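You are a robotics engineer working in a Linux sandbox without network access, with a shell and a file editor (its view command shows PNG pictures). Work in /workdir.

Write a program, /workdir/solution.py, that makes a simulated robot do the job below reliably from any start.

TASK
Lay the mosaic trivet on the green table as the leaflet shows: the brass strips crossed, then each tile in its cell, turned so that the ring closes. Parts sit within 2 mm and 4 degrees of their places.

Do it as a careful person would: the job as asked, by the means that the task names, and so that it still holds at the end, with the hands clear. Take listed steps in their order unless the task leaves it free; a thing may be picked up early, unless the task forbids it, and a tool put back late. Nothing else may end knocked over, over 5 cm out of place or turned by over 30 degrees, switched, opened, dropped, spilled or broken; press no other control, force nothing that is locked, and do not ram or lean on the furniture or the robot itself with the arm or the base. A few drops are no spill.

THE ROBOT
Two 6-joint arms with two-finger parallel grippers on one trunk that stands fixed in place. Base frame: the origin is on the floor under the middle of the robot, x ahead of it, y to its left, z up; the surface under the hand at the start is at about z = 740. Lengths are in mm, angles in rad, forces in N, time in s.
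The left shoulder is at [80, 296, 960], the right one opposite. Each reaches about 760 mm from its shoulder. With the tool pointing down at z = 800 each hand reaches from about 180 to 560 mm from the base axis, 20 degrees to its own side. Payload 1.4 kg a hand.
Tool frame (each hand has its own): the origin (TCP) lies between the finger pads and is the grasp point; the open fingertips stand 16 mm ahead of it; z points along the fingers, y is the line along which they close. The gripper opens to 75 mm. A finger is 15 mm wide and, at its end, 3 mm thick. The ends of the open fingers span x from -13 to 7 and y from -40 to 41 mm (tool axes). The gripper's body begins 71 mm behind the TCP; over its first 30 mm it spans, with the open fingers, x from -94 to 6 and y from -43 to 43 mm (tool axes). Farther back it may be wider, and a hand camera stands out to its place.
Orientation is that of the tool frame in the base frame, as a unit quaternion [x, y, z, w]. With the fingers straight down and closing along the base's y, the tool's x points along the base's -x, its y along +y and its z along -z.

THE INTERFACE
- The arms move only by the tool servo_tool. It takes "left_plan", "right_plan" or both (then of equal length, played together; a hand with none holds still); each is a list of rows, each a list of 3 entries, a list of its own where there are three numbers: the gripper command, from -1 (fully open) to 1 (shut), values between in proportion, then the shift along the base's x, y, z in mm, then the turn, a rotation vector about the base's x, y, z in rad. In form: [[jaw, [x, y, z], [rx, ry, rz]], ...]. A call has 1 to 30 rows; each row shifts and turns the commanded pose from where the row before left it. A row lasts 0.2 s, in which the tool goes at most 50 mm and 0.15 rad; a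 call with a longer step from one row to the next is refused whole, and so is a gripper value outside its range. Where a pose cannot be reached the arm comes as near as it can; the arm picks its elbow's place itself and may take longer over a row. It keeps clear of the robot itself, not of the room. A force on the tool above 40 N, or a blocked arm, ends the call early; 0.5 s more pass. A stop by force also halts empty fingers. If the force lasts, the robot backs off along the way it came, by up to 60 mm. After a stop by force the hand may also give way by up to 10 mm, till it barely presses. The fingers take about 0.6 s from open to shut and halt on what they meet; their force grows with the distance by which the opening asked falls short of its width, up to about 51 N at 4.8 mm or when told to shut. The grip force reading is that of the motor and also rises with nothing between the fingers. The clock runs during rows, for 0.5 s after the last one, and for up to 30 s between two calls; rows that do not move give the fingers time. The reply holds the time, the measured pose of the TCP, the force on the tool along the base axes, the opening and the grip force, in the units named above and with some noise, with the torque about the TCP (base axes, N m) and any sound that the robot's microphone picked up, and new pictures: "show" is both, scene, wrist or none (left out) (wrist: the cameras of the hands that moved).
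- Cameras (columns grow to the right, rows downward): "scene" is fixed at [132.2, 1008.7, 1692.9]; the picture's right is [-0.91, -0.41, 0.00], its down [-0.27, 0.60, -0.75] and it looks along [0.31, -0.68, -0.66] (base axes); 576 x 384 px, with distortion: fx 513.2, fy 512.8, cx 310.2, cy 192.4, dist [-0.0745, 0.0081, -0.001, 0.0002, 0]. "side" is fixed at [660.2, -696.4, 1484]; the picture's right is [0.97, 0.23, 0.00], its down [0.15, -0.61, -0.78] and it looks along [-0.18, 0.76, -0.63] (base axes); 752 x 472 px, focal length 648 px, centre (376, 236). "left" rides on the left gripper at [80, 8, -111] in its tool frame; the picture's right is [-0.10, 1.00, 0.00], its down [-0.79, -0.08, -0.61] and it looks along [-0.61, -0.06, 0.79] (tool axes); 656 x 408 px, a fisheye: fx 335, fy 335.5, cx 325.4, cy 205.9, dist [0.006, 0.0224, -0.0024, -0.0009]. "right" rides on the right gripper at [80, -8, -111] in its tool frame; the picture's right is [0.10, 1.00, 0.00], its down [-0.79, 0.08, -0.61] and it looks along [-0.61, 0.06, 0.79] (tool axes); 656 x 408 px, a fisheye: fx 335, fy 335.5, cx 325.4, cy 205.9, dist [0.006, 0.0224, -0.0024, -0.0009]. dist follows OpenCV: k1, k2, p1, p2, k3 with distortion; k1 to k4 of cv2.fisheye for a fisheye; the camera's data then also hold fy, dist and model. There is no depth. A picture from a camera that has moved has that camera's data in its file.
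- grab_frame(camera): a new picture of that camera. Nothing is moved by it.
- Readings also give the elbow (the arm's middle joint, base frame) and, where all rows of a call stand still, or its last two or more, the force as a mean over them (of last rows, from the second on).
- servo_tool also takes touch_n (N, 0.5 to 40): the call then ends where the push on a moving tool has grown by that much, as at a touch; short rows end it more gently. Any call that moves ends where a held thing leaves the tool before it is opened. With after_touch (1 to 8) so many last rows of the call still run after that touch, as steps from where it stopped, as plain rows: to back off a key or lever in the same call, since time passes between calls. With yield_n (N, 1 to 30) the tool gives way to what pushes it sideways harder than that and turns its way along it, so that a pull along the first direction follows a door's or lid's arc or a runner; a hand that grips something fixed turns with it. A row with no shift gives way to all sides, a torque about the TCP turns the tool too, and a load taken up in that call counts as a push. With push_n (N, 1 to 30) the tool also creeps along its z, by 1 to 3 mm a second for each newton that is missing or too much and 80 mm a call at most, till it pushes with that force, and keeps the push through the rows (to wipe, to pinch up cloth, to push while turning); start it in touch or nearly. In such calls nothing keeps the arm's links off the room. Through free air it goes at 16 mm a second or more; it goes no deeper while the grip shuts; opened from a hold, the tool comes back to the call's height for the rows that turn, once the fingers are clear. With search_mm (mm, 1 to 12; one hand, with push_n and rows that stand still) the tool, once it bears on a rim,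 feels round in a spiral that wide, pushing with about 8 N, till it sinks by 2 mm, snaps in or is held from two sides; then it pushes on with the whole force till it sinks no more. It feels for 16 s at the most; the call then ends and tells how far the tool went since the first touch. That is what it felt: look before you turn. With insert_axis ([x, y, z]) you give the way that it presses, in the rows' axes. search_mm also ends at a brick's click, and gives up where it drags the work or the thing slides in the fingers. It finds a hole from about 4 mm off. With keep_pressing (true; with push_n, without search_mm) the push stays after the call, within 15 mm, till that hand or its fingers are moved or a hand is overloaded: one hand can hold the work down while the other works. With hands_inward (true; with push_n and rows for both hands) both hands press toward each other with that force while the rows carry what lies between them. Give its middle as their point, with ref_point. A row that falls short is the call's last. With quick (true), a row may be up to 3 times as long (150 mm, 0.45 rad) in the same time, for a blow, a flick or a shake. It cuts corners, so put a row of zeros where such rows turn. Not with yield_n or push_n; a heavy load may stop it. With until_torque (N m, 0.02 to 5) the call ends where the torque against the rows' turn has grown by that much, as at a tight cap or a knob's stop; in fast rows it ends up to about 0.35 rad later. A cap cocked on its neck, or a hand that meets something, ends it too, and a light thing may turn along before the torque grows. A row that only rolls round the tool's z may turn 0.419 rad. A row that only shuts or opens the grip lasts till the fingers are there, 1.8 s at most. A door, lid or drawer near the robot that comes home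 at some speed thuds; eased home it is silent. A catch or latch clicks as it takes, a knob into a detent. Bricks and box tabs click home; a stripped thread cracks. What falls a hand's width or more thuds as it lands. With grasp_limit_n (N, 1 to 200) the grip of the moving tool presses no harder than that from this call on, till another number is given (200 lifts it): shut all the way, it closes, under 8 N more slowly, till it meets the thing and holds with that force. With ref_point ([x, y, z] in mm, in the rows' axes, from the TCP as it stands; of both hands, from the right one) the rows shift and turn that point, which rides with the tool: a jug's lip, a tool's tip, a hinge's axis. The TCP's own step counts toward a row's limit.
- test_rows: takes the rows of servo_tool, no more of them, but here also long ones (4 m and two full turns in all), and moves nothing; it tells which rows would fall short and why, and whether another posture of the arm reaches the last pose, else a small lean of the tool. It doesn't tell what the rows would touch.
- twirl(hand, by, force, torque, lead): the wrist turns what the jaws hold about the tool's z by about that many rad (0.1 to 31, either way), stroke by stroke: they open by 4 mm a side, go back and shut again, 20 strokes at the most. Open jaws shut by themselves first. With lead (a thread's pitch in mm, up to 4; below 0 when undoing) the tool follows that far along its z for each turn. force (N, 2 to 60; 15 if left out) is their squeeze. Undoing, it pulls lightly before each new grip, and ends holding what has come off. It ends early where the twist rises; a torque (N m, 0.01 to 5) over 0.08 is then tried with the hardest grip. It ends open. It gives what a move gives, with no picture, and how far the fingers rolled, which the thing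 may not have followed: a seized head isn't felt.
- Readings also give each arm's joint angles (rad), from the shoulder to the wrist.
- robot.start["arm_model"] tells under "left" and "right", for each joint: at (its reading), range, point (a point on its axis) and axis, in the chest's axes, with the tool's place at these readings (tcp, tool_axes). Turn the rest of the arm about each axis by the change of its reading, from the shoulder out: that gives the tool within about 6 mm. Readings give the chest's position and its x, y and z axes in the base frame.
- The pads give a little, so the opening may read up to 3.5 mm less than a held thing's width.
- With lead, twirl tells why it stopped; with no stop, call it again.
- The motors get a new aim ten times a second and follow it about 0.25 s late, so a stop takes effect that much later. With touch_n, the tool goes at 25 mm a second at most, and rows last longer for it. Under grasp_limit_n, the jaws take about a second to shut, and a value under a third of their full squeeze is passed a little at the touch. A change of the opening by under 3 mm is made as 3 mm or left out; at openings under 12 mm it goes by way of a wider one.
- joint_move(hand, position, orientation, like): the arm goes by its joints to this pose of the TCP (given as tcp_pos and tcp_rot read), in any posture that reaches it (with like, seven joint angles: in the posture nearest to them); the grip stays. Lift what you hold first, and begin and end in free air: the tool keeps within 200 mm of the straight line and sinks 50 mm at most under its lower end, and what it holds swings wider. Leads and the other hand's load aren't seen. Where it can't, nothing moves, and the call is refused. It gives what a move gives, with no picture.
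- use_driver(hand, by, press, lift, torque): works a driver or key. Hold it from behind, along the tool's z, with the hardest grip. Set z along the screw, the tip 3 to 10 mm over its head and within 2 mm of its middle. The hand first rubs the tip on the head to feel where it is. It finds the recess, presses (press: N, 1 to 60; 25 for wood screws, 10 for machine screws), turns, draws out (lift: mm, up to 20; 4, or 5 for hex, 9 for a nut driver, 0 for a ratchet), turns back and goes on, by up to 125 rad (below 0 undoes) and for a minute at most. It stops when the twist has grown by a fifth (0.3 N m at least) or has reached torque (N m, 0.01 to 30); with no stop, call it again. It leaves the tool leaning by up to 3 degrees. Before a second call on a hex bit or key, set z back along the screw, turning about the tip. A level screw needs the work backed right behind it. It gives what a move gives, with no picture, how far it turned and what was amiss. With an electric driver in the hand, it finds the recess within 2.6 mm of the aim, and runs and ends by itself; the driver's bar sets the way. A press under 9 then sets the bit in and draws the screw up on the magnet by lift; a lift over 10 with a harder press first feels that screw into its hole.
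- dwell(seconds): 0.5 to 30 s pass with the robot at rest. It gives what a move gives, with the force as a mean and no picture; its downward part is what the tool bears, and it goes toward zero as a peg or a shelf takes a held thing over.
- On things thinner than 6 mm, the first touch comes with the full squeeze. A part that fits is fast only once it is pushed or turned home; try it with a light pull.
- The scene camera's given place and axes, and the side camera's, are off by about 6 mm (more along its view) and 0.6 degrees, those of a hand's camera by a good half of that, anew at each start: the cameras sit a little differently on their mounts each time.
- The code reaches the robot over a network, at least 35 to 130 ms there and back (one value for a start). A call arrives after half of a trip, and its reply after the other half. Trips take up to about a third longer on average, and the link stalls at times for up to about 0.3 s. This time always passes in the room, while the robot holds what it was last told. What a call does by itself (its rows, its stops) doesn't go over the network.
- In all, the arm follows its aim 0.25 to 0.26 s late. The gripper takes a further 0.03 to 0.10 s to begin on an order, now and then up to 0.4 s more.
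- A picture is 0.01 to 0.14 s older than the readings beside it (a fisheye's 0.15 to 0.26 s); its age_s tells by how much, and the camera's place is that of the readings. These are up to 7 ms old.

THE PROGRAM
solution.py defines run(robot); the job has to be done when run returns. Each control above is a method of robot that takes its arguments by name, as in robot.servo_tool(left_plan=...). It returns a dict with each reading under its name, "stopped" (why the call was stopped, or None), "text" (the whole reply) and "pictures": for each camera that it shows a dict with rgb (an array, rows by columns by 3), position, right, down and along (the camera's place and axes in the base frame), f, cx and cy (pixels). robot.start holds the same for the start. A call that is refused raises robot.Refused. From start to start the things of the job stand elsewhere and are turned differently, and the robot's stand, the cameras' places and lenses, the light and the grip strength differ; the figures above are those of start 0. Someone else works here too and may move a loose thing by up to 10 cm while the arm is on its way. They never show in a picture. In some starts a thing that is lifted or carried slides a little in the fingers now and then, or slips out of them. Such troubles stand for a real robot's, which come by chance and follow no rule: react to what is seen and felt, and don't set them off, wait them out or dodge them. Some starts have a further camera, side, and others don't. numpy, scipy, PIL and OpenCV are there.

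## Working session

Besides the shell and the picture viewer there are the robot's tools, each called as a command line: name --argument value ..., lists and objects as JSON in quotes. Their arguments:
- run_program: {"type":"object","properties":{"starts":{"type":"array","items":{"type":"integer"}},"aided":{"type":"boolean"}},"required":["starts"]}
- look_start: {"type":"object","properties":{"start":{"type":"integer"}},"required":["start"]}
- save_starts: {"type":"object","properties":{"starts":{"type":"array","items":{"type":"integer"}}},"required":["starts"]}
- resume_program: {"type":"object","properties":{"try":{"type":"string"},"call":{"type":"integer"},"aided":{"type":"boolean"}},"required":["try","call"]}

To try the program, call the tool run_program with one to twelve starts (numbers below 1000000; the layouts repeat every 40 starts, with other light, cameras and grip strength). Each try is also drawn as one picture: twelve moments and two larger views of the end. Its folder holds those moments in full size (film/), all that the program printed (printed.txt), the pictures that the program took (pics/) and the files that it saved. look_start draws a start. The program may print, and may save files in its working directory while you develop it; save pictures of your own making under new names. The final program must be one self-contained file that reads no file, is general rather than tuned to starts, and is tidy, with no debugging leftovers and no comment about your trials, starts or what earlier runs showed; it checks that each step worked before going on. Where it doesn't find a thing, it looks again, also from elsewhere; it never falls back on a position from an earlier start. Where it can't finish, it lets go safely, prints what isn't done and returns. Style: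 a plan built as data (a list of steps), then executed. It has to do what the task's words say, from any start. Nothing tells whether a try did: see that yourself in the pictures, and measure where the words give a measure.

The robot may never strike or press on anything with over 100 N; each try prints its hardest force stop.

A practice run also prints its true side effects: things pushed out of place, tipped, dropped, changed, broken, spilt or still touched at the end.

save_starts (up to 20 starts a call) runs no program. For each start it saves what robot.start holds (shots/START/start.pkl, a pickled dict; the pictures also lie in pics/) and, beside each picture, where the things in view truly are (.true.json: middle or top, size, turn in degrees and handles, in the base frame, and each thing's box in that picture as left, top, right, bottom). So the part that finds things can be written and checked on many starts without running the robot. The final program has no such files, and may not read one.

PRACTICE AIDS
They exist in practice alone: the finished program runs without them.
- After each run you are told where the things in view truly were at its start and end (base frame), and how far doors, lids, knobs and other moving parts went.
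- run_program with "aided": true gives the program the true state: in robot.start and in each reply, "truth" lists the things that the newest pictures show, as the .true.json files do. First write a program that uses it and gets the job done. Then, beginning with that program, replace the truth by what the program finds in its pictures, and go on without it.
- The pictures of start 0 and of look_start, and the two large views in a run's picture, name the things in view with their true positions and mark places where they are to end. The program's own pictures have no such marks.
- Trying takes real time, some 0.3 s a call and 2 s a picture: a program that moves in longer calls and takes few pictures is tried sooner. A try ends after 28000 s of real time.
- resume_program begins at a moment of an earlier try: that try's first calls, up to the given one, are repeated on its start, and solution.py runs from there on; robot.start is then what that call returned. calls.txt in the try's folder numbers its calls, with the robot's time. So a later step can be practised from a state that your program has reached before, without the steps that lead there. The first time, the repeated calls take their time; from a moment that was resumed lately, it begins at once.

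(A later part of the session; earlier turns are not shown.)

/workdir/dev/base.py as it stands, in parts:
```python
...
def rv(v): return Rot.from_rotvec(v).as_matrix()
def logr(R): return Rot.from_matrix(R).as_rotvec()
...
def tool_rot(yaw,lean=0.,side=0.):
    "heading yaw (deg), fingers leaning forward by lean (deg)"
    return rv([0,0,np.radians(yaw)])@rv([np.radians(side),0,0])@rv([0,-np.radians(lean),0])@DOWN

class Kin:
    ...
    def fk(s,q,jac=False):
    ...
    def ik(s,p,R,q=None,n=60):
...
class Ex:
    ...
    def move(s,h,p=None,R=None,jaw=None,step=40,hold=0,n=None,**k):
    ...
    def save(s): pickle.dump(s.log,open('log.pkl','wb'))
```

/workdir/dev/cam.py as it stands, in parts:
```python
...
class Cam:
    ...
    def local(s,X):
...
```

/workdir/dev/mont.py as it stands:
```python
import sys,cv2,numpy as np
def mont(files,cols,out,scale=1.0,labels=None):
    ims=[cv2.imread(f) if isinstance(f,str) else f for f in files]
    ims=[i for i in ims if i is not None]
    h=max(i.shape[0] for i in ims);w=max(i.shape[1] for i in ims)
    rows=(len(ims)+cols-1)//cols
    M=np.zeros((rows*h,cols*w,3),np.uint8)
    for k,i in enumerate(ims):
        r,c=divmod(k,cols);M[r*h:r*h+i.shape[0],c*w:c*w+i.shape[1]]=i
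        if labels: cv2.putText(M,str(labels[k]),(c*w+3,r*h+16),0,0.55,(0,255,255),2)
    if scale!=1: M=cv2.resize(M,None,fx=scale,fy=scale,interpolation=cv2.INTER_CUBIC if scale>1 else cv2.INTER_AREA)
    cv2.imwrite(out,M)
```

run_program --starts '[18]' --aided true

```text
start 18: the program ran to its end; ended at 43 s after 28 calls; force stops 0; side effects: none; picture: runs/005_start18/film.png
truly, at the start (base frame, mm): brass strip middle [302.0, -56.0, 745.0], turned 82.0 degrees; brass strip middle [492.0, -160.0, 745.0], turned -8.0 degrees; brass strip middle [400.0, -262.0, 753.0], turned -2.0 degrees; brass strip middle [399.0, -298.0, 753.0], turned -2.0 degrees; blue mosaic tile middle [540.0, -299.0, 746.0], turned -75.0 degrees; orange mosaic tile middle [598.0, 117.0, 746.0], turned 95.0 degrees; green mosaic tile middle [274.0, 116.0, 746.0], turned 162.0 degrees; red mosaic tile middle [618.0, -308.0, 746.0], turned 175.0 degrees; black mosaic tile middle [461.0, 105.0, 746.0], turned -61.0 degrees; teal mosaic tile middle [318.0, 236.0, 746.0], turned -6.0 degrees; yellow mosaic tile middle [669.0, -32.0, 746.0], turned -82.0 degrees; purple mosaic tile middle [654.0, 261.0, 746.0], turned -165.0 degrees; brown mosaic tile middle [493.0, 215.0, 746.0], turned 122.0 degrees; strip holder middle [401.0, -244.0, 747.0], turned -92.0 degrees; trivet frame middle [504.0, -40.0, 751.0], turned -90.0 degrees; amber carafe middle [420.0, -430.0, 774.0], turned -90.0 degrees
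truly, at the end (base frame, mm): brass strip middle [302.0, -56.0, 745.0], turned 82.0 degrees; brass strip middle [492.0, -160.0, 745.0], turned -8.0 degrees; brass strip middle [400.0, -262.0, 753.0], turned -2.0 degrees; brass strip middle [399.0, -298.0, 753.0], turned -2.0 degrees; blue mosaic tile middle [540.0, -299.0, 746.0], turned -75.0 degrees; orange mosaic tile middle [598.0, 117.0, 746.0], turned 95.0 degrees; green mosaic tile middle [274.0, 116.0, 746.0], turned 162.0 degrees; red mosaic tile middle [618.0, -308.0, 746.0], turned 175.0 degrees; black mosaic tile middle [461.0, 105.0, 746.0], turned -61.0 degrees; teal mosaic tile middle [318.0, 236.0, 746.0], turned -6.0 degrees; yellow mosaic tile middle [669.0, -32.0, 746.0], turned -82.0 degrees; purple mosaic tile middle [654.0, 261.0, 746.0], turned -165.0 degrees; brown mosaic tile middle [493.0, 215.0, 746.0], turned 122.0 degrees; trivet frame middle [501.0, -40.0, 751.0], turned -91.0 degrees; strip holder middle [401.0, -244.0, 747.0], turned -92.0 degrees; amber carafe middle [420.0, -430.0, 774.0], turned -90.0 degrees
.2 -1.9] [-0.23 -0.04 -0.04] F [-2.1, -1.3, 0.0] w 75.1 0.1 None
9 right t 13.9 cmd [480. -60. 820.] err [ 0.6  1.9 -4.5] [-0.2   0.17 -0.19] F [1.8, 1.8, 0.2] w 75.1 0.0 None
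10 right t 15.1 cmd [490. -90. 795.] err [-0.9 -0.4 -5. ] [-0.6   0.83 -0.38] F [0.7, 0.5, -0.3] w 75.1 0.1 None
11 right t 16.7 cmd [470.  90. 795.] err [-1.   0.2  5.5] [ 0.53 -0.25  0.26] F [-1.7, -2.1, 1.2] w 75.1 0.0 None
12 right t 19.0 cmd [480. -40. 830.] err [-1.5  2.4  4.3] [ 0.41 -0.27  0.36] F [-0.1, 0.1, 0.4] w 75.1 0.1 None
13 right t 21.0 cmd [430. -60. 790.] err [-3.4  0.1 -5.8] [-0.34  0.69  0.57] F [0.5, 1.2, -0.2] w 75.1 0.2 None
14 right t 23.1 cmd [450. -40. 800.] err [-3.   0.  -6.8] [-0.52  0.84  0.44] F [-0.9, 0.8, -1.2] w 75.1 0.0 None
15 right t 24.7 cmd [450. -40. 820.] err [-1.1  0.9 -4.6] [-0.82  0.62  0.19] F [1.9, 1.4, -0.2] w 75.1 0.0 None
16 right t 27.6 cmd [450. -40. 860.] err [ 2.  -0.9  3.7] [ 0.06 -0.38 -0.63] F [0.4, -0.9, -0.2] w 75.1 0.1 None
17 right t 28.8 cmd [470. -40. 800.] err [1.4 0.2 6.1] [ 0.35 -0.44 -0.08] F [-0.8, -0.1, 1.0] w 0.0 41.2 None
18 right t 29.6 cmd [470. -40. 785.] err [3.5 1.8 8.3] [ 0.68 -0.67  0.06] F [-0.7, 0.3, -0.2] w 0.0 41.1 None
19 right t 32.4 cmd [470. -40. 750.] err [ 3.6  1.5 21. ] [ 0.68 -0.78  0.06] F [-0.3, 0.6, -0.4] w 0.0 40.4 stopped in row 11 (right hand): the force on the tool changed by as much as was asked; the commanded pose now lies on the row's line, as far along as the tool got
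20 right t 33.2 cmd [473.6 -38.5 773. ] err [ 0.   0.1 -1.9] [0. 0. 0.] F [0.4, -0.1, 0.1] w 0.0 41.4 None
21 right t 34.6 cmd [453.6 -38.5 773. ] err [ 9.   0.4 -1.7] [ 0.35 -1.28 -0.09] F [1.9, 0.4, 1.3] w 0.0 41.0 None
22 right t 36.0 cmd [433.6 -38.5 773. ] err [ 9.  -0.5 -1.6] [ 0.14 -1.5  -0.23] F [1.9, 0.5, 1.8] w 0.0 40.4 None
23 right t 37.4 cmd [413.6 -38.5 773. ] err [ 8.9 -0.6 -1.8] [-0.09 -1.62 -0.25] F [1.8, 0.8, 1.9] w 0.0 41.0 None
24 right t 38.8 cmd [393.6 -38.5 773. ] err [10.6 -0.9 -1.4] [-0.08 -1.73 -0.36] F [2.7, -0.3, 0.8] w 0.0 40.7 None
25 right t 40.0 cmd [378.6 -38.5 773. ] err [23.6 -1.1 -1.2] [ 0.33 -4.27 -1.03] F [3.9, -0.6, -0.9] w 0.0 40.6 None
26 right t 41.2 cmd [363.6 -38.5 773. ] err [37.2 -0.8 -0.7] [ 0.53 -7.04 -1.95] F [7.2, -0.6, -1.2] w 0.0 41.3 None
27 right t 42.4 cmd [348.6 -38.5 773. ] err [45.1  4.1  6.4] [ 1.36 -9.01 -2.23] F [8.4, -0.1, 0.8] w 0.0 41.0 None
28 right t 43.4 cmd [358.6 -38.5 833. ] err [-0.1 -1.9 -6.2] [-0.76  0.23 -0.53] F [-0.5, -0.4, -1.3] w 0.0 40.5 None
```

```bash
cd /workdir; python3 -c "
import sys;sys.path.insert(0,'dev')
from mont import *
import glob
f=sorted(glob.glob('runs/005_start18/pics/*_right.png'))[1:]
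print(len(f))
mont(f[:12],3,'view/a.png',labels=[x[-13:-4] for x in f],scale=0.9)
"
```

```text
23
```

View /workdir/view/a.png

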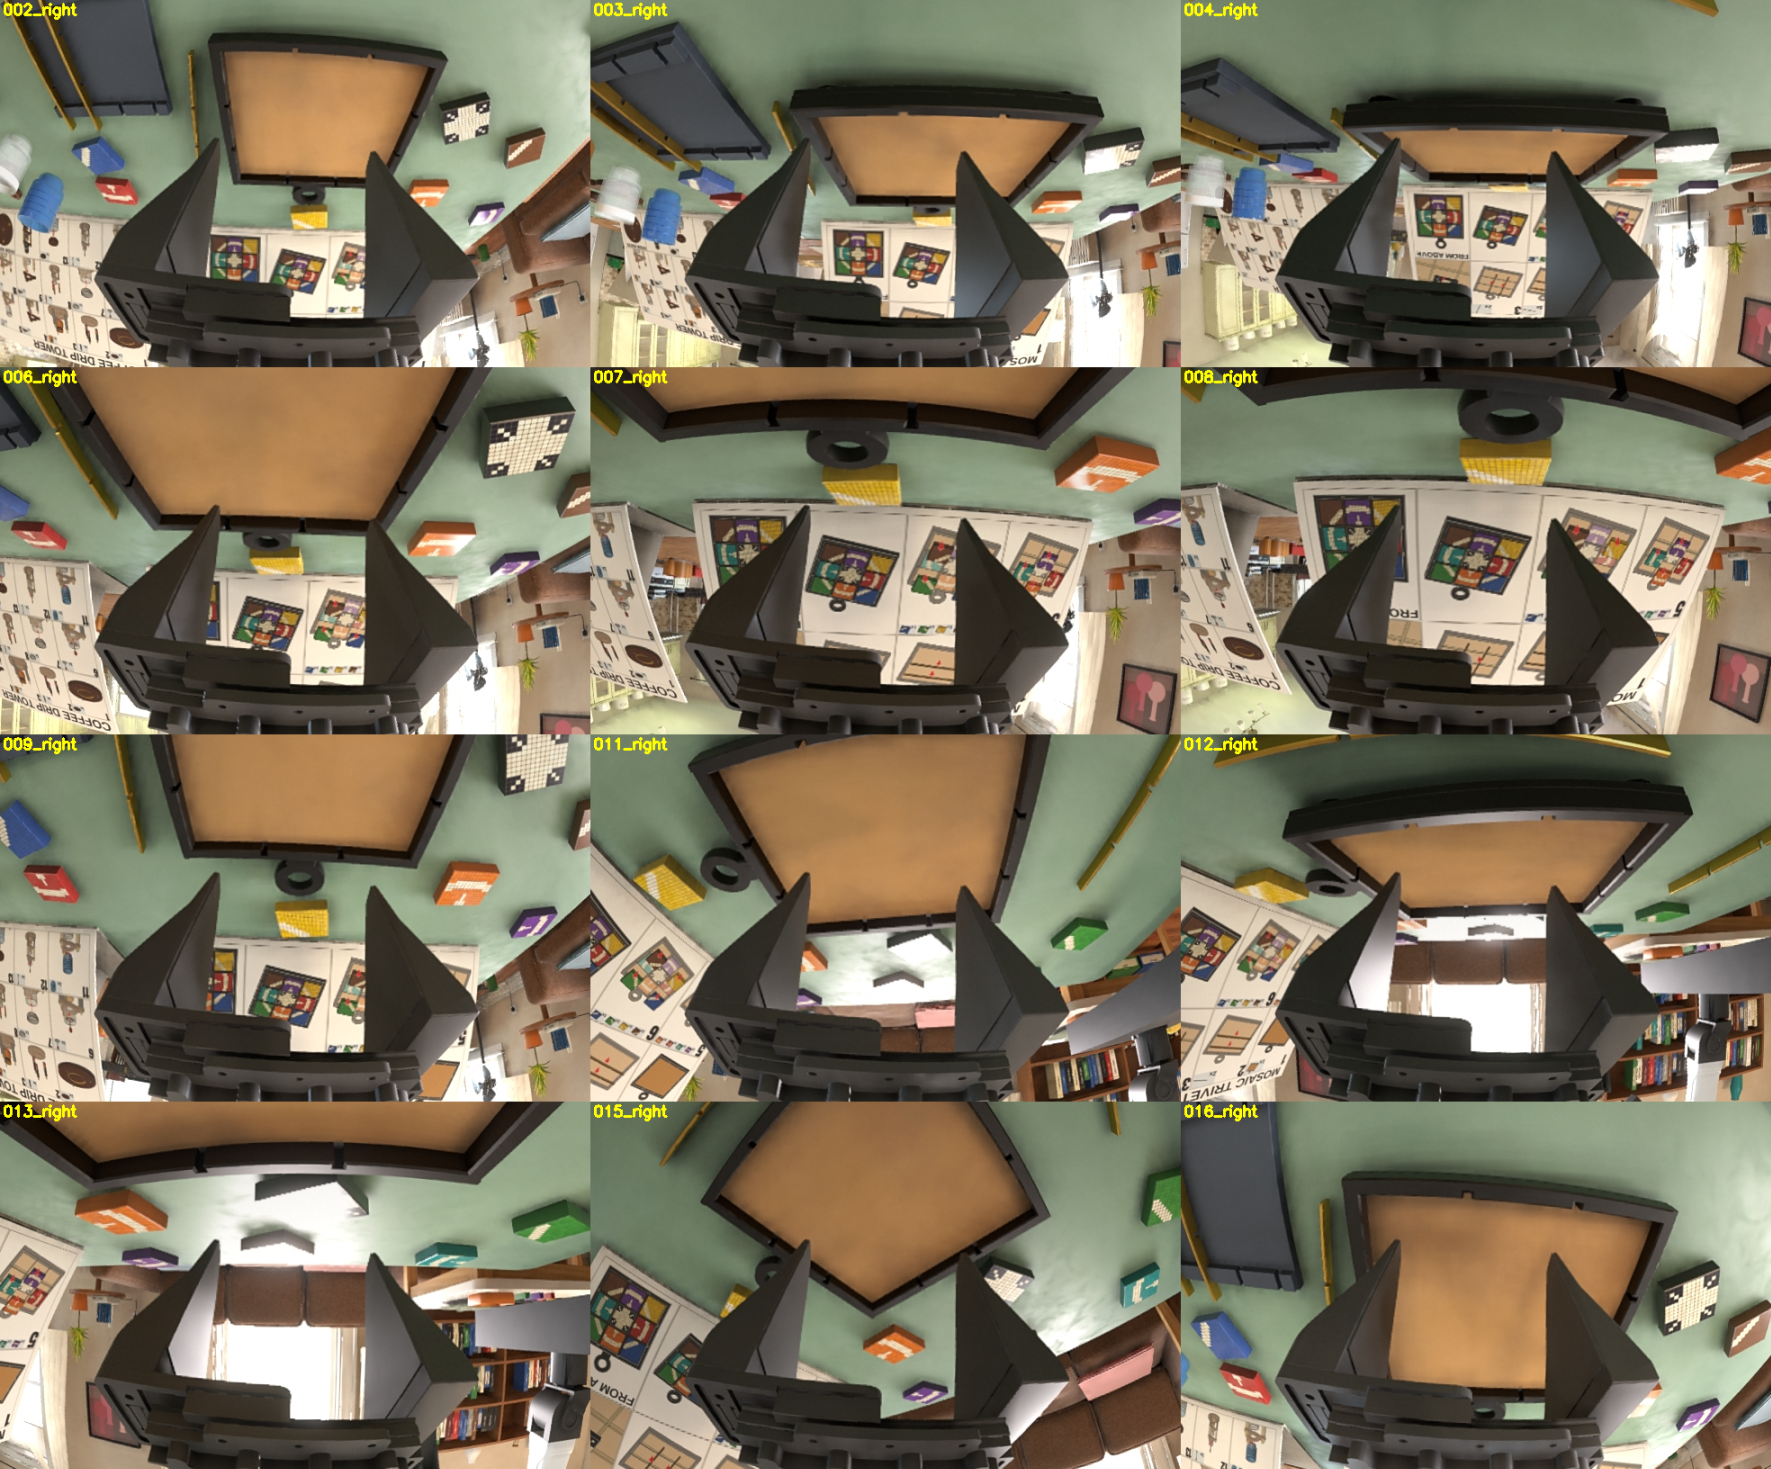

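```bash
cd /workdir; python3 -c "
import sys;sys.path.insert(0,'dev')
from mont import *
g=lambda a:(255*np.clip(a/160.,0,1)**0.55).astype(np.uint8)
R='runs/005_start18/pics/'
L=[('007',(10,80,170,250)),('007',(10,80,320,400)),('013',(30,100,190,270)),('013',(30,100,335,415)),('012',(60,130,220,300)),('012',(60,130,370,450)),('003',(90,160,310,390)),('016',(70,140,280,360))]
ims=[cv2.resize(g(cv2.imread(R+n+'_right.png')[a:b,c:d]),None,fx=5.5,fy=5.5,interpolation=cv2.INTER_CUBIC)[::-1,::-1] for n,(a,b,c,d) in L]
mont(ims,4,'view/a.png')
"
```

```text
(no output)
```

View /workdir/view/a.png

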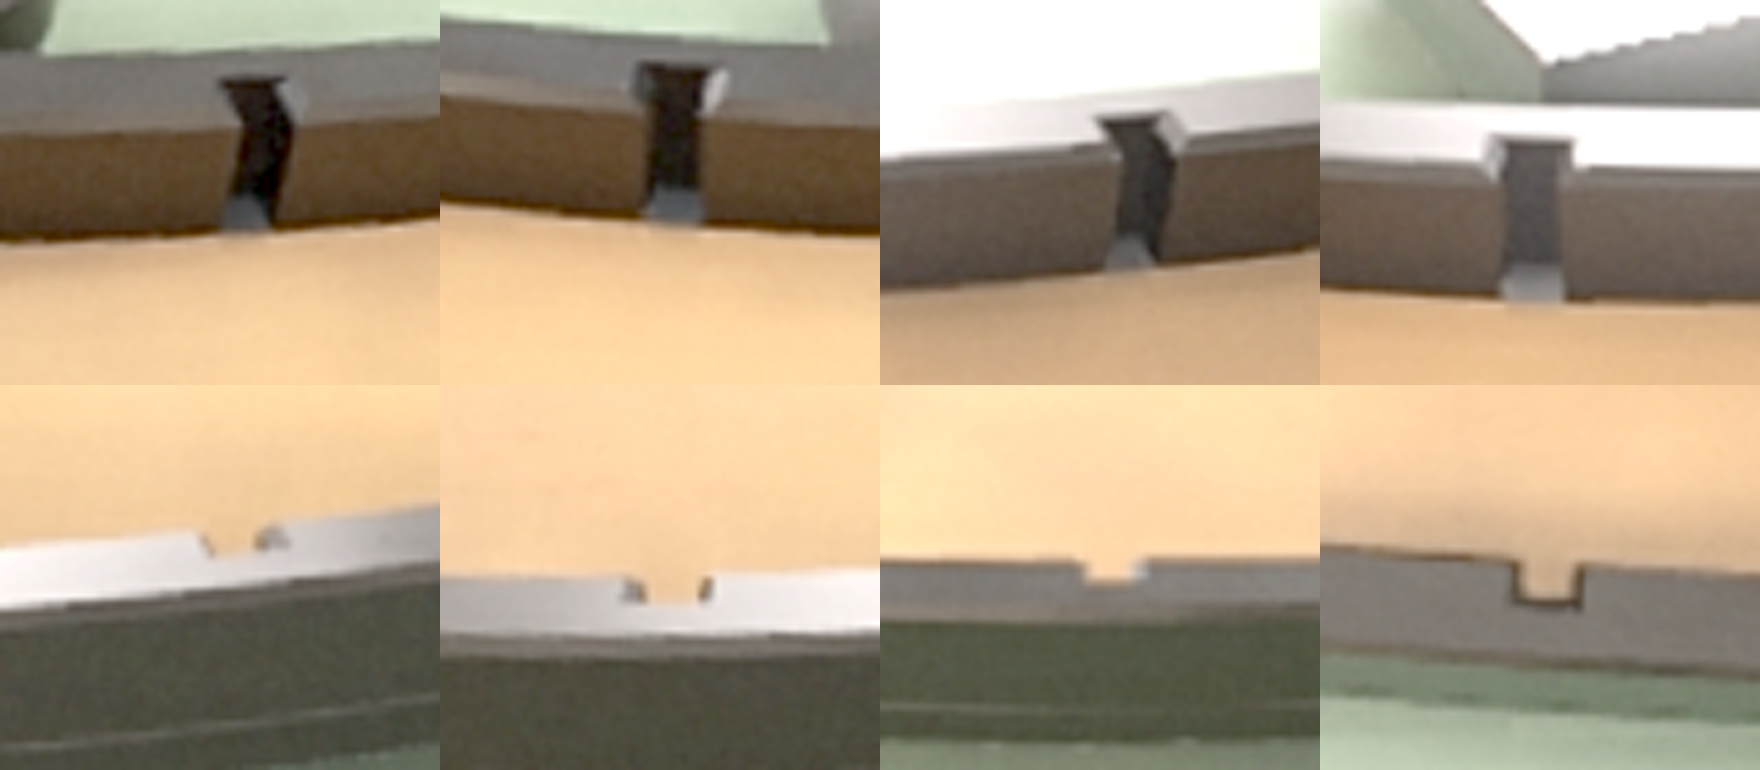

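```bash
cd /workdir; cat > dev/fit0.py <<'E'
import sys;sys.path.insert(0,'/workdir/dev')
from base import *;from cam import *;from mont import *
from scipy.ndimage import map_coordinates,gaussian_filter1d
from scipy.optimize import least_squares
FING=np.zeros((408,656),np.uint8)
def fmask(width):
    m=np.zeros((408,656),np.uint8)
    d=(75-width)*1.2
    cv2.fillPoly(m,[np.array([[245+d,135],[265+d,150],[265+d,300],[400-d,300],[395-d,150],[425-d,135],[570-d,290],[560,408],[90,408],[90+d,290]],np.int32)],1)
    m[300:]=1
    return m
def side_pts(k,t,r,z):
    c,s=[(1,0),(0,1),(-1,0),(0,-1)][k]
    return np.stack([c*r-s*t,s*r+c*t,z+0*t],-1)
def model(c,D):
    "c: camera centre in frame coords -> list of (side,t,kind)"
    out=[]
    t=np.array([x for x in np.arange(-74,75,3.) if abs(abs(x)-27)>5])
    for k,(cx,sx) in enumerate([(1,0),(0,1),(-1,0),(0,-1)]):
        r=c[0]*cx+c[1]*sx
        if r<78: out+=[(k,x,0) for x in t]
        elif r>82: out+=[(k,x,1) for x in t]
        if r<80: out+=[(k,x*1.1,2) for x in t if not(k==0 and abs(x)<25)]
    return np.array(out)
def pts(M,D,c,dt=0,dr=0):
    P=np.zeros((len(M),3))
    for k,(cx,sx) in enumerate([(1,0),(0,1),(-1,0),(0,-1)]):
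        rc=c[0]*cx+c[1]*sx
        for kind in range(3):
            i=(M[:,0]==k)&(M[:,2]==kind)
            if kind==0: r,z=D[0],D[1]
            elif kind==1: r,z=(D[0],22-D[2]) if (rc-80)<(c[2]-22) else (D[0]+D[2],22)
            else: r,z=(89,22-D[3]) if (89-rc)<(c[2]-22) else (89-D[3],22)
            P[i]=side_pts(k,M[i,1]+dt,r+dr*(1 if kind==2 else -1),z)
    return P
def measure(cam,c,R,M,D,L,mask):
    pr=lambda P:cam.local((P-c)@R)
    u=pr(pts(M,D,c));t=pr(pts(M,D,c,dt=1))-u;t/=np.linalg.norm(t,axis=1)[:,None]
    n=np.c_[-t[:,1],t[:,0]];n*=np.sign(((pr(pts(M,D,c,dr=1))-u)*n).sum(1))[:,None]
    ok=(u[:,0]>4)&(u[:,0]<651)&(u[:,1]>4)&(u[:,1]<403)
    ok[ok]=mask[u[ok,1].astype(int),u[ok,0].astype(int)]==0
    s=np.arange(-L-3,L+3.01,0.5)
    G=u[:,None,None]+s[None,:,None,None]*n[:,None,None]+np.arange(-2,2.1)[None,None,:,None]*t[:,None,None]
    im=cam.rgb.astype(float)
    if L>6: f0=im[...,0]-0.5*im[...,1]-0.5*im[...,2];f1=im[...,1]-0.5*im[...,0]
    else: f0=im[...,0];f1=im[...,1]
    pf=np.where((M[:,2]==2)[:,None],*[map_coordinates(f,[G[...,1],G[...,0]],order=1,mode='nearest').mean(2) for f in(f1,f0)])
    g=gaussian_filter1d(pf,1.5,axis=1,order=1)[:,5:-5];s=s[5:-5]
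    j=np.clip(g.argmax(1),1,len(s)-2);i=np.arange(len(g))
    a,b,cc=g[i,j-1],g[i,j],g[i,j+1]
    off=s[j]+0.25*(a-cc)/np.minimum(a-2*b+cc,-1e-6)
    ok&=(b>(2 if L>6 else 6))&(b>=a)&(b>=cc)
    return (u+off[:,None]*n)[ok],n[ok],M[ok]
def fit(cam,c0,R0,D,mask,Ls=(40,25,12,5,3,3)):
    x=np.zeros(6)
    for L in Ls:
        c,R=c0+x[:3],rv(x[3:])@R0
        u,n,M=measure(cam,c,R,model(c,D),D,L,mask)
        def res(x):
            c,R=c0+x[:3],rv(x[3:])@R0
            return np.r_[((cam.local((pts(M,D,c)-c)@R)-u)*n).sum(1),x[:3]/20*L/3,x[3:]/0.1*L/3]
        x=least_squares(res,x,loss='cauchy',f_scale=L/6,x_scale=[1,1,1,.01,.01,.01]).x
    return c0+x[:3],rv(x[3:])@R0,u,n,M,res(x)[:-6]
if __name__=='__main__':
    log=pickle.load(open('runs/005_start18/log.pkl','rb'))
    F=np.array([480,-40,740.]);D=np.array([80.5,12,1,0.7])
    obs=[];ims=[]
    for i,(nm,k,r) in enumerate(log[:20]):
        if i<2 or 'right' not in r['pictures']: continue
        cam=Cam(r['pictures']['right'])
        c,R,u,n,M,e=fit(cam,cam.c-F,cam.R,D,fmask(r['right_width']))
        print(i,len(u),np.median(abs(e)).round(2),(c+F-cam.c).round(1),np.degrees(logr(R@cam.R.T)).round(2))
        im=cam.rgb[...,::-1].copy()
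        for p,ee in zip(u,e): cv2.circle(im,(int(p[0]+.5),int(p[1]+.5)),1,(255,0,0) if abs(ee)<.7 else (0,0,255),-1)
        ims.append(im);obs.append((i,cam,c,R,u,n,M))
    mont(ims,4,'view/a.png',scale=0.7)
    def res(x):
        o=[]
        for j,(i,cam,c0,R0,u,n,M) in enumerate(obs):
            y=x[5+6*j:11+6*j];c,R=c0+y[:3],rv(y[3:]/100)@R0
            o.append(((cam.local((pts(M,x[:4],c)-c)@R)-u)*n).sum(1)+x[4]);o.append(y/20)
        return np.concatenate(o)
    s=least_squares(res,np.r_[D,0,np.zeros(6*len(obs))],loss='cauchy',f_scale=0.3)
    print(s.x[:5],np.median(abs(s.fun)),np.sqrt(np.diag(np.linalg.inv(s.jac.T@s.jac)))[:5]*0.2)
    out=[(i,c0+s.x[5+6*j:8+6*j],rv(s.x[8+6*j:11+6*j]/100)@R0) for j,(i,cam,c0,R0,u,n,M) in enumerate(obs)]
    pickle.dump(out,open('dev/poses005.pkl','wb'))
E
time python3 dev/fit0.py
```

```text
2 140 0.26 [ -0.1  10.3 -12.8] [-0.05 -1.41 -3.43]
3 175 0.09 [ 3.9 -3.2  8.2] [ 0.85  2.59 -1.4 ]
4 133 0.08 [ 3.8 -3.7  1.8] [ 1.4   1.15 -1.44]
5 148 0.05 [-4.7  0.8 -2.1] [ 1.27  0.07 -2.49]
6 108 0.1 [ 0.  -0.7 -0.7] [ 1.58  1.46 -1.36]
7 55 0.09 [-4.5  8.3 -0.5] [ 1.13 -0.53 -2.32]
8 159 0.14 [ 4.7 -1.2  0.7] [ 1.12  0.7  -2.69]
9 155 0.15 [-3.6 -2.3  0.2] [-0.11  2.17 -2.64]
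10 155 0.09 [-5.5 -1.1  3.2] [-0.97  3.5  -2.04]
11 117 0.09 [ -0.6 -13.3   0.6] [-0.6   3.1  -2.08]
12 205 0.08 [-1.3 -0.3  0.4] [ 0.31  1.57 -2.35]
13 80 0.1 [ 3.5 -0.3  1.4] [ 0.19  0.52 -1.73]
14 157 0.09 [ 5.8 -1.4  0.4] [-0.1   0.51 -2.07]
15 115 0.16 [-39.2   0.6 -40.5] [ -1.36 -14.32  -2.25]
16 202 0.14 [ 3.4 -0.2  3.6] [-0.24  1.57 -3.21]
17 166 0.1 [ 3.8 -2.9  6.8] [ 1.23  1.47 -2.68]
18 161 0.08 [ 4.1 -1.4  4.2] [ 0.44  1.08 -2.94]
19 160 0.08 [ 3.7 -1.7  1.4] [ 0.64  1.14 -2.93]
[79.95375396 12.04314425  0.87255698  0.86405368 -0.24871881] 0.07882305702239109 [0.03471304 0.03927078 0.22478189 0.06745357 0.02176851]
real	0m18.989s
user	0m16.402s
sys	0m0.673s
```

```bash
cd /workdir; cat > dev/t.py <<'E'
import sys;sys.path.insert(0,'/workdir/dev')
from fit0 import *
log=pickle.load(open('runs/005_start18/log.pkl','rb'))
P={i:(c,R) for i,c,R in pickle.load(open('dev/poses005.pkl','rb'))}
g=lambda a:(255*np.clip(a/200.,0,1)**0.55).astype(np.uint8)
ims=[]
def rect(i,f,ur,vr):
    cam=Cam(log[i][2]['pictures']['right']);c,R=P[i]
    S=30
    u,v=np.meshgrid(np.arange(*ur,1/S),np.arange(*vr,1/S)[::-1])
    uv=cam.local((f(u,v)-c)@R).astype(np.float32)
    im=g(cv2.remap(cam.rgb[...,::-1],uv[...,0],uv[...,1],cv2.INTER_CUBIC))
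    for a in range(int(ur[0]),int(ur[1])):
        x=int((a-ur[0])*S);cv2.line(im,(x,0),(x,12),(0,0,255),1);cv2.putText(im,str(abs(a)),(x-8,25),0,0.4,(0,0,255))
        for b in range(int(vr[0]),int(vr[1])): cv2.circle(im,(x,im.shape[0]-1-int((b-vr[0])*S)),1,(0,255,0),-1)
    for b in range(int(vr[0]),int(vr[1])):
        y=im.shape[0]-1-int((b-vr[0])*S);cv2.putText(im,str(b),(0,y+4),0,0.4,(0,0,255))
    ims.append(im)
for i,k in[(6,0),(11,1)]:
    for s in(-1,1): rect(i,lambda u,v:side_pts(k,u,80+0*u,v),(s*27-7,s*27+7),(10,25))
for i,k,s in[(13,2,1),(13,2,-1),(18,2,1),(18,2,-1)]:
    rect(i,lambda u,v:side_pts(k,u,v,22),(s*27-7,s*27+7),(76,91))
mont(ims,4,'view/a.png')
E
python3 dev/t.py
```

```text
(no output)
```

View /workdir/view/a.png

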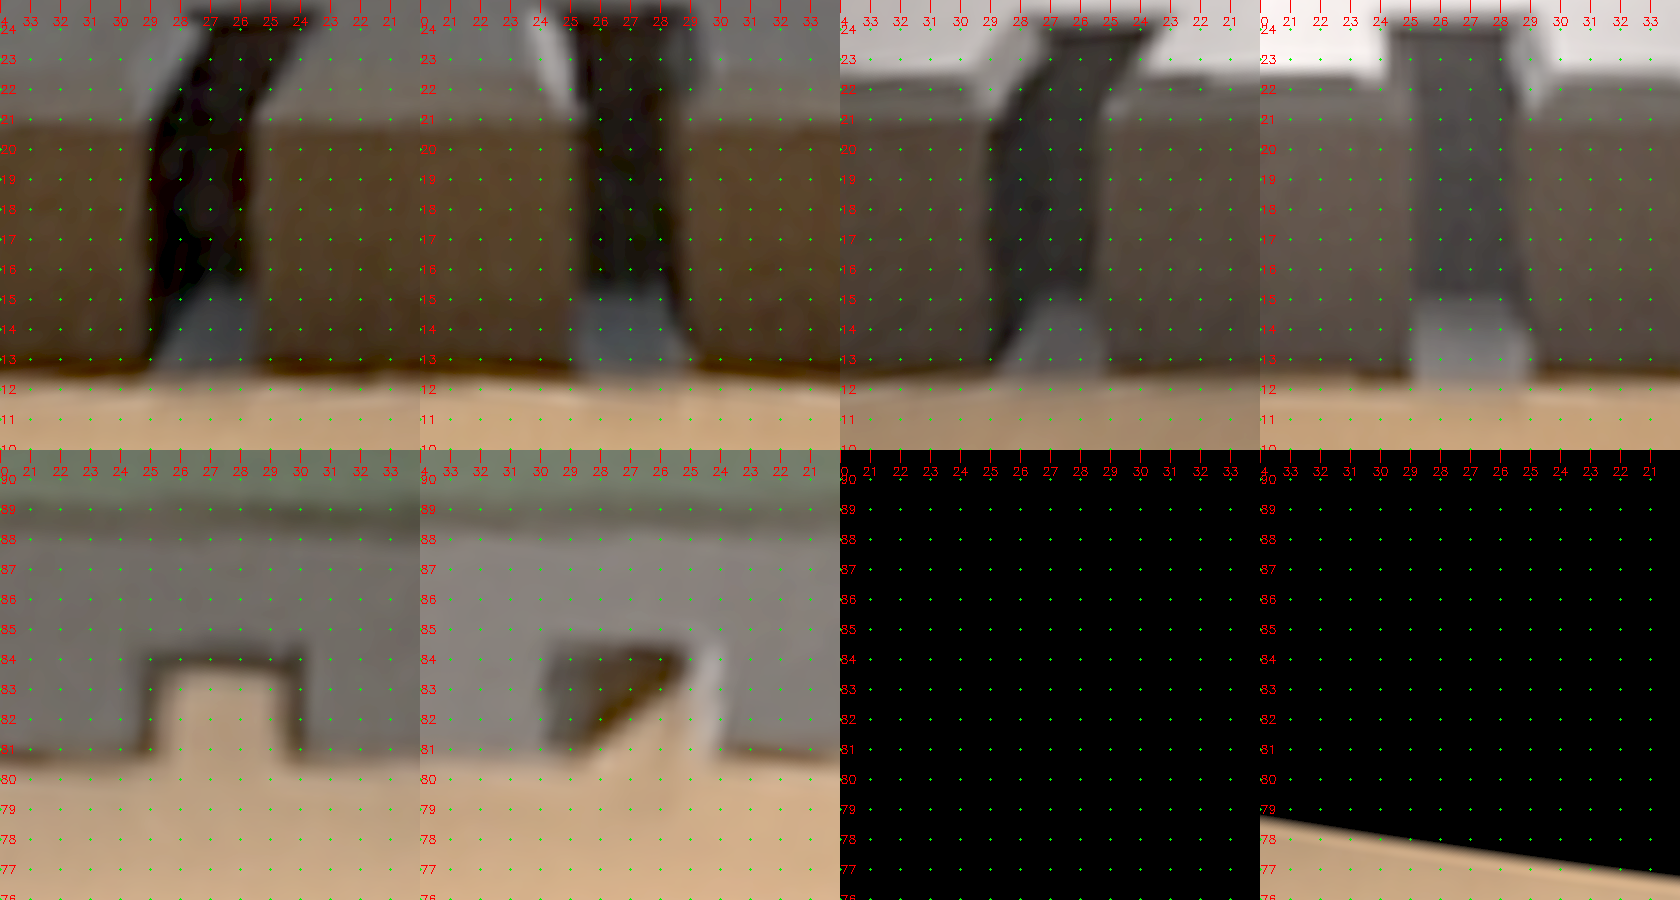

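```bash
cd /workdir; cat > dev/t.py <<'E'
import sys;sys.path.insert(0,'/workdir/dev')
from fit0 import *
np.set_printoptions(suppress=True,linewidth=200,precision=2)
log=pickle.load(open('runs/005_start18/log.pkl','rb'))
K=Kin(log[0][2],'right')
print(K.pt,K.ax,K.p0)
cmd=np.array(log[0][2]['right_tcp_pos']);Rc=Rot.from_quat(log[0][2]['right_tcp_rot']).as_matrix()
for i,(nm,k,r) in enumerate(log[:20]):
    q=np.array(r['right_joint angles'])[Kin.IDX];p,R=K.fk(q)
    pr=np.array(r['right_tcp_pos']);Rr=Rot.from_quat(r['right_tcp_rot']).as_matrix()
    for row in k.get('right_plan',[]): cmd=cmd+row[1];Rc=rv(row[2])@Rc
    qc,_=K.ik(cmd,Rc,q);q2,_=K.ik(pr,Rr,q)
    s=''
    if 'right' in r['pictures']:
        cam=Cam(r['pictures']['right']);s=(Rr.T@(cam.c-pr),(Rr.T@cam.R)[:,2]*100)
    print(i,pr-p,np.degrees(logr(Rr@R.T)),'q-qc mrad',(q2-qc)*1000,*s)
E
python3 dev/t.py
```

```text
[[  60.04 -300.21  919.2 ]
 [  77.04 -289.72  960.1 ]
 [ 140.15 -251.13 1213.5 ]
 [ 354.98 -119.37 1202.5 ]
 [ 388.88  -98.68 1128.6 ]
 [ 355.28 -118.97 1093.2 ]] [[ 0.    0.    1.  ]
 [-0.52  0.85  0.  ]
 [-0.52  0.85  0.  ]
 [-0.52  0.85  0.  ]
 [-0.85 -0.52 -0.  ]
 [-0.    0.01 -1.  ]] [ 311.18 -118.16  962.2 ]
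0 [-0.2   0.41 -0.04] [ 0.02 -0.02  0.08] q-qc mrad [0. 0. 0. 0. 0. 0.] [  81.25   -7.82 -111.27] [-60.83   6.01  79.14]
1 [-0.2   0.51 -0.04] [ 0.02 -0.02  0.08] q-qc mrad [ 0.25  0.2  -0.26  0.06  0.    0.25]
2 [-0.09  0.65 -0.1 ] [ 0.1   0.04 -0.02] q-qc mrad [ -5.05 -10.62  -4.99   8.42  -9.2   -4.41] [  81.3    -7.64 -111.59] [-60.94   6.01  79.06]
3 [ 0.08  0.14 -0.12] [-0.01 -0.08 -0.04] q-qc mrad [-1.89  6.14 -1.27 -1.94 -3.22  0.43] [  80.72   -8.1  -111.78] [-60.75   6.03  79.2 ]
4 [-0.01  0.72  0.09] [ 0.01 -0.    0.02] q-qc mrad [ -4.56  -9.76 -15.28  18.28  -8.53   1.03] [  81.16   -8.09 -111.79] [-60.84   6.02  79.14]
5 [-0.01  0.71 -0.12] [ 0.02 -0.06  0.05] q-qc mrad [  4.8  -12.09   6.9   -4.34   5.21   6.23] [  80.99   -7.58 -111.72] [-60.79   5.99  79.18]
6 [0.16 0.45 0.28] [ 0.04 -0.17  0.12] q-qc mrad [  1.71 -14.25   5.72   1.18  -7.77   3.11] [  80.58   -7.53 -111.99] [-60.7    5.85  79.26]
7 [-0.27  0.56 -0.37] [-0.04 -0.02  0.12] q-qc mrad [  0.5  -11.47  -7.52   9.01   3.3    5.72] [  80.87   -7.5  -112.11] [-60.76   5.85  79.21]
8 [-0.21  0.2  -0.42] [ 0.03  0.16 -0.  ] q-qc mrad [-3.12 -0.01  7.56 -6.7   2.82 -3.48] [  81.5    -7.98 -111.86] [-60.94   6.02  79.06]
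9 [-0.19  0.29 -0.34] [-0.12 -0.03 -0.01] q-qc mrad [  3.6   15.56 -10.15  -2.91   3.2    6.56] [  80.47   -6.88 -111.19] [-61.09   6.1   78.94]
10 [-0.7   0.46 -0.65] [-0.1   0.11  0.1 ] q-qc mrad [ 2.2  14.34 -9.04  6.94  8.39  7.9 ] [  80.33   -6.79 -111.12] [-61.08   5.93  78.96]
11 [-0.26  0.55 -0.29] [ 0.02  0.02 -0.04] q-qc mrad [ -0.42 -16.58  13.14  -4.8   -6.73  -1.6 ] [  80.19   -7.   -111.14] [-61.02   6.05  78.99]
12 [-0.34  0.28 -0.  ] [-0.04 -0.05 -0.  ] q-qc mrad [  4.56 -14.21   9.65  -3.25  -3.75  -1.13] [  80.69   -7.27 -111.36] [-60.9    6.17  79.08]
13 [-0.03  0.64  0.01] [-0.02 -0.07 -0.04] q-qc mrad [ 4.28 12.1   3.33 -2.04 -0.83 -5.72] [  80.92   -7.97 -111.09] [-60.76   6.21  79.18]
14 [0.24 0.61 0.06] [ 0.02 -0.13 -0.02] q-qc mrad [ 3.57 18.28 -5.82  4.72  1.03 -4.09] [  81.1    -8.46 -111.35] [-60.72   5.99  79.23]
15 [0.01 0.12 0.29] [0.02 0.09 0.02] q-qc mrad [  5.59  19.38 -18.62  15.24   7.8    2.27] [  80.7    -8.91 -111.15] [-60.84   6.    79.14]
16 [ 0.07  0.11 -0.48] [-0.01  0.01 -0.03] q-qc mrad [-3.26 -6.89 -2.87  1.62  2.96  7.59] [  81.41   -7.56 -111.23] [-60.83   6.05  79.14]
17 [-0.24 -0.06 -0.06] [-0.11 -0.04 -0.11] q-qc mrad [ -1.59 -12.62  -0.81   3.67  -1.25   0.09] [  80.97   -7.96 -111.27] [-60.75   6.19  79.19]
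18 [0.2  0.52 0.38] [ 0.07 -0.02  0.04] q-qc mrad [ -1.97 -11.45 -11.96   7.    -4.52  -2.35] [  81.38   -7.56 -111.49] [-60.9    5.93  79.1 ]
19 [0.08 1.23 0.06] [ 0.04 -0.09  0.15] q-qc mrad [ -2.23 -37.93 -13.74  33.53  -3.54  -2.76] [  81.49   -7.86 -111.52] [-60.83   5.97  79.14]
```

```bash
cd /workdir; cat > dev/fit1.py <<'E'
import sys;sys.path.insert(0,'/workdir/dev')
from fit0 import *
np.set_printoptions(suppress=True,linewidth=200,precision=2)
run,hand,F,N=sys.argv[1],sys.argv[2],np.array([float(sys.argv[3]),float(sys.argv[4]),740.]),int(sys.argv[5])
log=pickle.load(open(f'runs/{run}/log.pkl','rb'))
K=Kin(log[0][2],hand);D=np.array([80,12,0.9,0.9])
obs=[];qprev=None
def chain(q,dq):
    p,R=K.fk(q);p2,R2=K.fk(q+dq);dR=R2@R.T
    return p,R,p2,R2,dR
for i,(nm,k,r) in enumerate(log[:N]):
    if hand+'_joint angles' not in r: continue
    q=np.array(r[hand+'_joint angles'])[Kin.IDX]
    if i>0 and hand in r['pictures']: obs.append(dict(i=i,q=q,cam=Cam(r['pictures'][hand]),w=r[hand+'_width'],dq=q-qprev))
    qprev=q
def pose(o,g,d):
    dq=g[:6]/1000+d/1000
    p,R,p2,R2,dR=chain(o['q'],dq);cam=o['cam']
    c=p2+dR@(cam.c-p)+R2@g[6:9];Rc=dR@cam.R@rv(g[9:12]/1000)
    Rf=rv([0,0,g[15]/1000])
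    return Rf.T@(c-F-g[12:15]),Rf.T@Rc
g=np.zeros(16);d=np.zeros((len(obs),6))
SG=np.array([30,30,30,50,50,50,2.5,2.5,2.5,5,5,5,.5,.5,.3,3])
for L,sd in[(30,10),(15,10),(8,10),(4,10),(3,10)]:
    for j,o in enumerate(obs):
        c,R=pose(o,g,d[j]);o['m']=measure(o['cam'],c,R,model(c,D),D,L,fmask(o['w']))
    def one(o,g,dj):
        c,R=pose(o,g,dj);u,n,M=o['m']
        return (((o['cam'].local((pts(M,D,c)-c)@R)-u)*n).sum(1)-0.25)
    for it in range(4):
        H=np.diag(1/np.r_[SG,np.full(d.size,sd)]**2);b=-H@np.r_[g,d.ravel()]
        for j,o in enumerate(obs):
            e=one(o,g,d[j]);J=np.zeros((len(e),22))
            for a in range(16): gg=g.copy();gg[a]+=.01;J[:,a]=(one(o,gg,d[j])-e)/.01
            J[:,16:]=J[:,:6]
            w=1/(L/5)**2/(1+(e/(L/8))**2)
            ix=np.r_[:16,16+6*j:22+6*j];H[np.ix_(ix,ix)]+=J.T@(J*w[:,None]);b[ix]-=J.T@(w*e);o['e']=e
        s=np.linalg.solve(H,b);g+=s[:16];d+=s[16:].reshape(-1,6)
C=np.sqrt(np.diag(np.linalg.inv(H)))
print(g);print(C[:16])
for j,o in enumerate(obs):
    c,R=pose(o,g,d[j]);c0,R0=pose(o,g,0*d[j])
    print(o['i'],len(o['e']),np.median(abs(o['e'])).round(2),'d',d[j].round(0),'sgn',np.sign(o['dq']).astype(int),'q',o['q'],'dc',(c-c0).round(1))
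E
time python3 dev/fit1.py 005_start18 right 480 -40 19;  python3 dev/fit1.py 004_start0 left 530 110 10
```

```text
[-12.42  11.97 -17.09  24.55  -6.46  36.95  -1.4   -0.89  -1.79   0.94   3.46   3.83   0.06   0.28  -0.01  -3.49]
[2.81 4.25 5.48 4.91 3.38 5.96 0.75 0.87 1.08 2.89 3.91 4.21 0.48 0.49 0.3  2.5 ]
2 192 0.12 d [ -6. -18.   9.  16.  -6.   3.] sgn [ 1  1  1 -1  1  1] q [0.63 0.49 1.67 0.69 1.77 0.6 ] dc [-2.8 -3.3  5.1]
3 175 0.1 d [-15.  -1. -17.  31. -27. -19.] sgn [ 1 -1  1 -1  1  1] q [0.72 0.48 2.05 0.18 2.02 0.76] dc [ 1.8 -3.9  5.1]
4 135 0.15 d [-11.   6.  -3.  -4.  -6.  -4.] sgn [ 1  1  1 -1  1  1] q [ 0.84  0.51  2.14 -0.02  2.19  0.81] dc [ 3.2 -1.4 -1. ]
5 142 0.15 d [  9.  -3.  18. -15.  15.  22.] sgn [-1  1 -1  1 -1 -1] q [0.62 0.85 1.36 0.48 1.87 0.56] dc [-3.3  3.6 -3.4]
6 108 0.07 d [ 2.  3.  1. -2. -6.  2.] sgn [-1  1 -1 -1  1 -1] q [0.56 1.03 1.12 0.28 1.94 0.42] dc [-1.3  1.3 -1.7]
7 52 0.09 d [13. -2.  3. -3.  2.  8.] sgn [-1  0  1 -1 -1 -1] q [0.48 1.03 1.19 0.09 1.94 0.33] dc [-3.   6.3  0.3]
8 159 0.13 d [ -4.   5.  -4. -12.  -1.   3.] sgn [ 1 -1 -1  1 -1  1] q [0.53 0.99 0.91 0.93 1.75 0.5 ] dc [ 2.9  0.3 -2.2]
9 155 0.12 d [ 5.  5. -3. -3.  1.  9.] sgn [-1 -1  1 -1 -1 -1] q [ 0.5   0.85  1.26  0.81  1.3  -0.87] dc [-1.   2.5 -1.6]
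10 156 0.12 d [15.  2. -8. 12. 20. 18.] sgn [-1 -1  1 -1 -1 -1] q [ 0.31  0.76  1.62  0.4   0.93 -0.99] dc [-3.   4.5  2. ]
11 117 0.07 d [-14.  -6.  11.   7.  -2.  -7.] sgn [ 1  1 -1 -1  1  1] q [ 0.65  0.94  1.31  0.29  1.01 -0.67] dc [ 1.3 -7.5  0.1]
12 203 0.08 d [ 3.  3.  3. -8. -4. -1.] sgn [-1  1 -1  1  1  1] q [ 0.56  1.    0.9   1.06  1.53 -0.22] dc [-0.1  1.5 -2.4]
13 80 0.11 d [  5.   3.  -5.  -7.   6. -10.] sgn [-1 -1  1 -1  1  1] q [0.53 0.99 1.15 1.02 1.57 0.52] dc [ 0.5  0.9 -1.7]
14 157 0.09 d [ 4.  4. -3. -8.  6. -7.] sgn [-1 -1 -1  1  1  1] q [0.5  0.98 1.12 1.06 1.57 1.28] dc [-0.5  1.1 -2.2]
15 152 0.12 d [  2.   7.  -3.  -2.   6. -27.] sgn [-1 -1  1 -1 -1  1] q [0.47 0.82 1.35 0.96 1.5  1.87] dc [-3.2 -0.2 -3.3]
16 201 0.13 d [-0.  1.  1. -4.  7. 10.] sgn [-1  1 -1  1 -1 -1] q [0.46 0.89 1.03 1.09 1.34 0.48] dc [ 0.5  1.  -0.9]
17 166 0.1 d [ -7.  -7.  -0.   2. -14.  -2.] sgn [ 1  1  1 -1  1  1] q [0.55 0.98 1.05 0.95 1.66 0.54] dc [ 1.2 -1.6  3.5]
18 163 0.07 d [-4. -2. -2.  0.  1.  3.] sgn [ 0  1  1 -1  0  0] q [0.55 1.   1.06 0.91 1.66 0.54] dc [ 1.5 -0.6  0.9]
[ -4.06  12.11 -18.26  23.2  -10.08  -0.13  -2.6   -0.67  -0.1    0.31   0.25   0.5   -0.03   0.04  -0.    -0.5 ]
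[ 4.39  8.41 11.51  9.13  5.35  6.98  1.53  1.3   2.11  4.25  4.61  4.58  0.49  0.5   0.3   2.92]
1 57 0.06 d [ 3. -6. -1.  5. -4. -1.] sgn [-1  1  1 -1  1 -1] q [0.16 0.21 1.9  1.03 1.57 0.16] dc [-0.8 -0.6  2. ]
3 170 0.12 d [-1.  2.  2. -5. -1. -5.] sgn [ 1  1 -1 -1  1  1] q [0.41 0.8  1.16 0.94 1.67 0.39] dc [ 0.7  0.9 -1.3]
4 174 0.13 d [-3. -3. -6.  7. -3. -2.] sgn [ 0  1  1 -1  0  1] q [0.41 0.87 1.27 0.75 1.67 0.39] dc [1.  1.  2.6]
5 76 0.1 d [ 2.  4. -3. -4.  3. 12.] sgn [-1 -1  1 -1 -1 -1] q [0.39 0.85 1.4  0.74 1.58 0.04] dc [ 0.1 -2.1 -1.4]
6 139 0.16 d [ 2.  2.  2. -2.  2. -1.] sgn [ 0  0  1 -1  0  1] q [0.39 0.85 1.4  0.73 1.58 0.05] dc [-0.4 -0.5 -1. ]
7 79 0.13 d [ 3.  3. -2.  1.  4.  1.] sgn [ 0  0  0  1 -1  0] q [0.39 0.85 1.4  0.74 1.58 0.05] dc [-0.3 -0.8 -0.5]
8 126 0.1 d [-7.  0.  1. -0. -1. 13.] sgn [ 1  1 -1  1 -1 -1] q [ 0.41  1.09  0.91  1.14  1.57 -1.14] dc [-1.2  3.1 -0.4]
9 139 0.11 d [  1.   0.   6.  -0.  -2. -16.] sgn [-1 -1  1 -1  1  1] q [0.36 0.6  1.66 0.14 1.82 0.26] dc [-1.6  2.1 -1.3]
real	0m9.967s
user	0m7.319s
sys	0m0.346s
```

```bash
cd /workdir; cat > dev/ex3.py <<'E'
def run(robot):
    e=Ex(robot)
    try:
        h='left';K=Kin(robot.start,h)
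        e.move(h,[500,110,860],tool_rot(0,15),show='wrist')
        e.move(h,[497,110,808],tool_rot(0,15),hold=2,show='wrist')
        q,_=K.ik(*e.cmd[h]);
        for js in([1,0,1,0,1,0],[0,1,0,1,0,1]):
            for s in [1]*7+[-1]*13+[1]*11+[-1]*5:
                p0,R0=K.fk(q);q=q+np.array(js)*np.array([.004,.005,.005,.006,.006,.007])*s;p1,R1=K.fk(q)
                e.move(h,e.cmd[h][0]+p1-p0,R1@R0.T@e.cmd[h][1],hold=1,show='wrist')
        for j in(1,0.6,0.2,-0.2,-0.6,-1):
            e.move(h,jaw=j,hold=3,show='wrist')
    finally: e.save()
E
cat dev/base.py dev/ex3.py > solution.py
```

```text
(no output)
```

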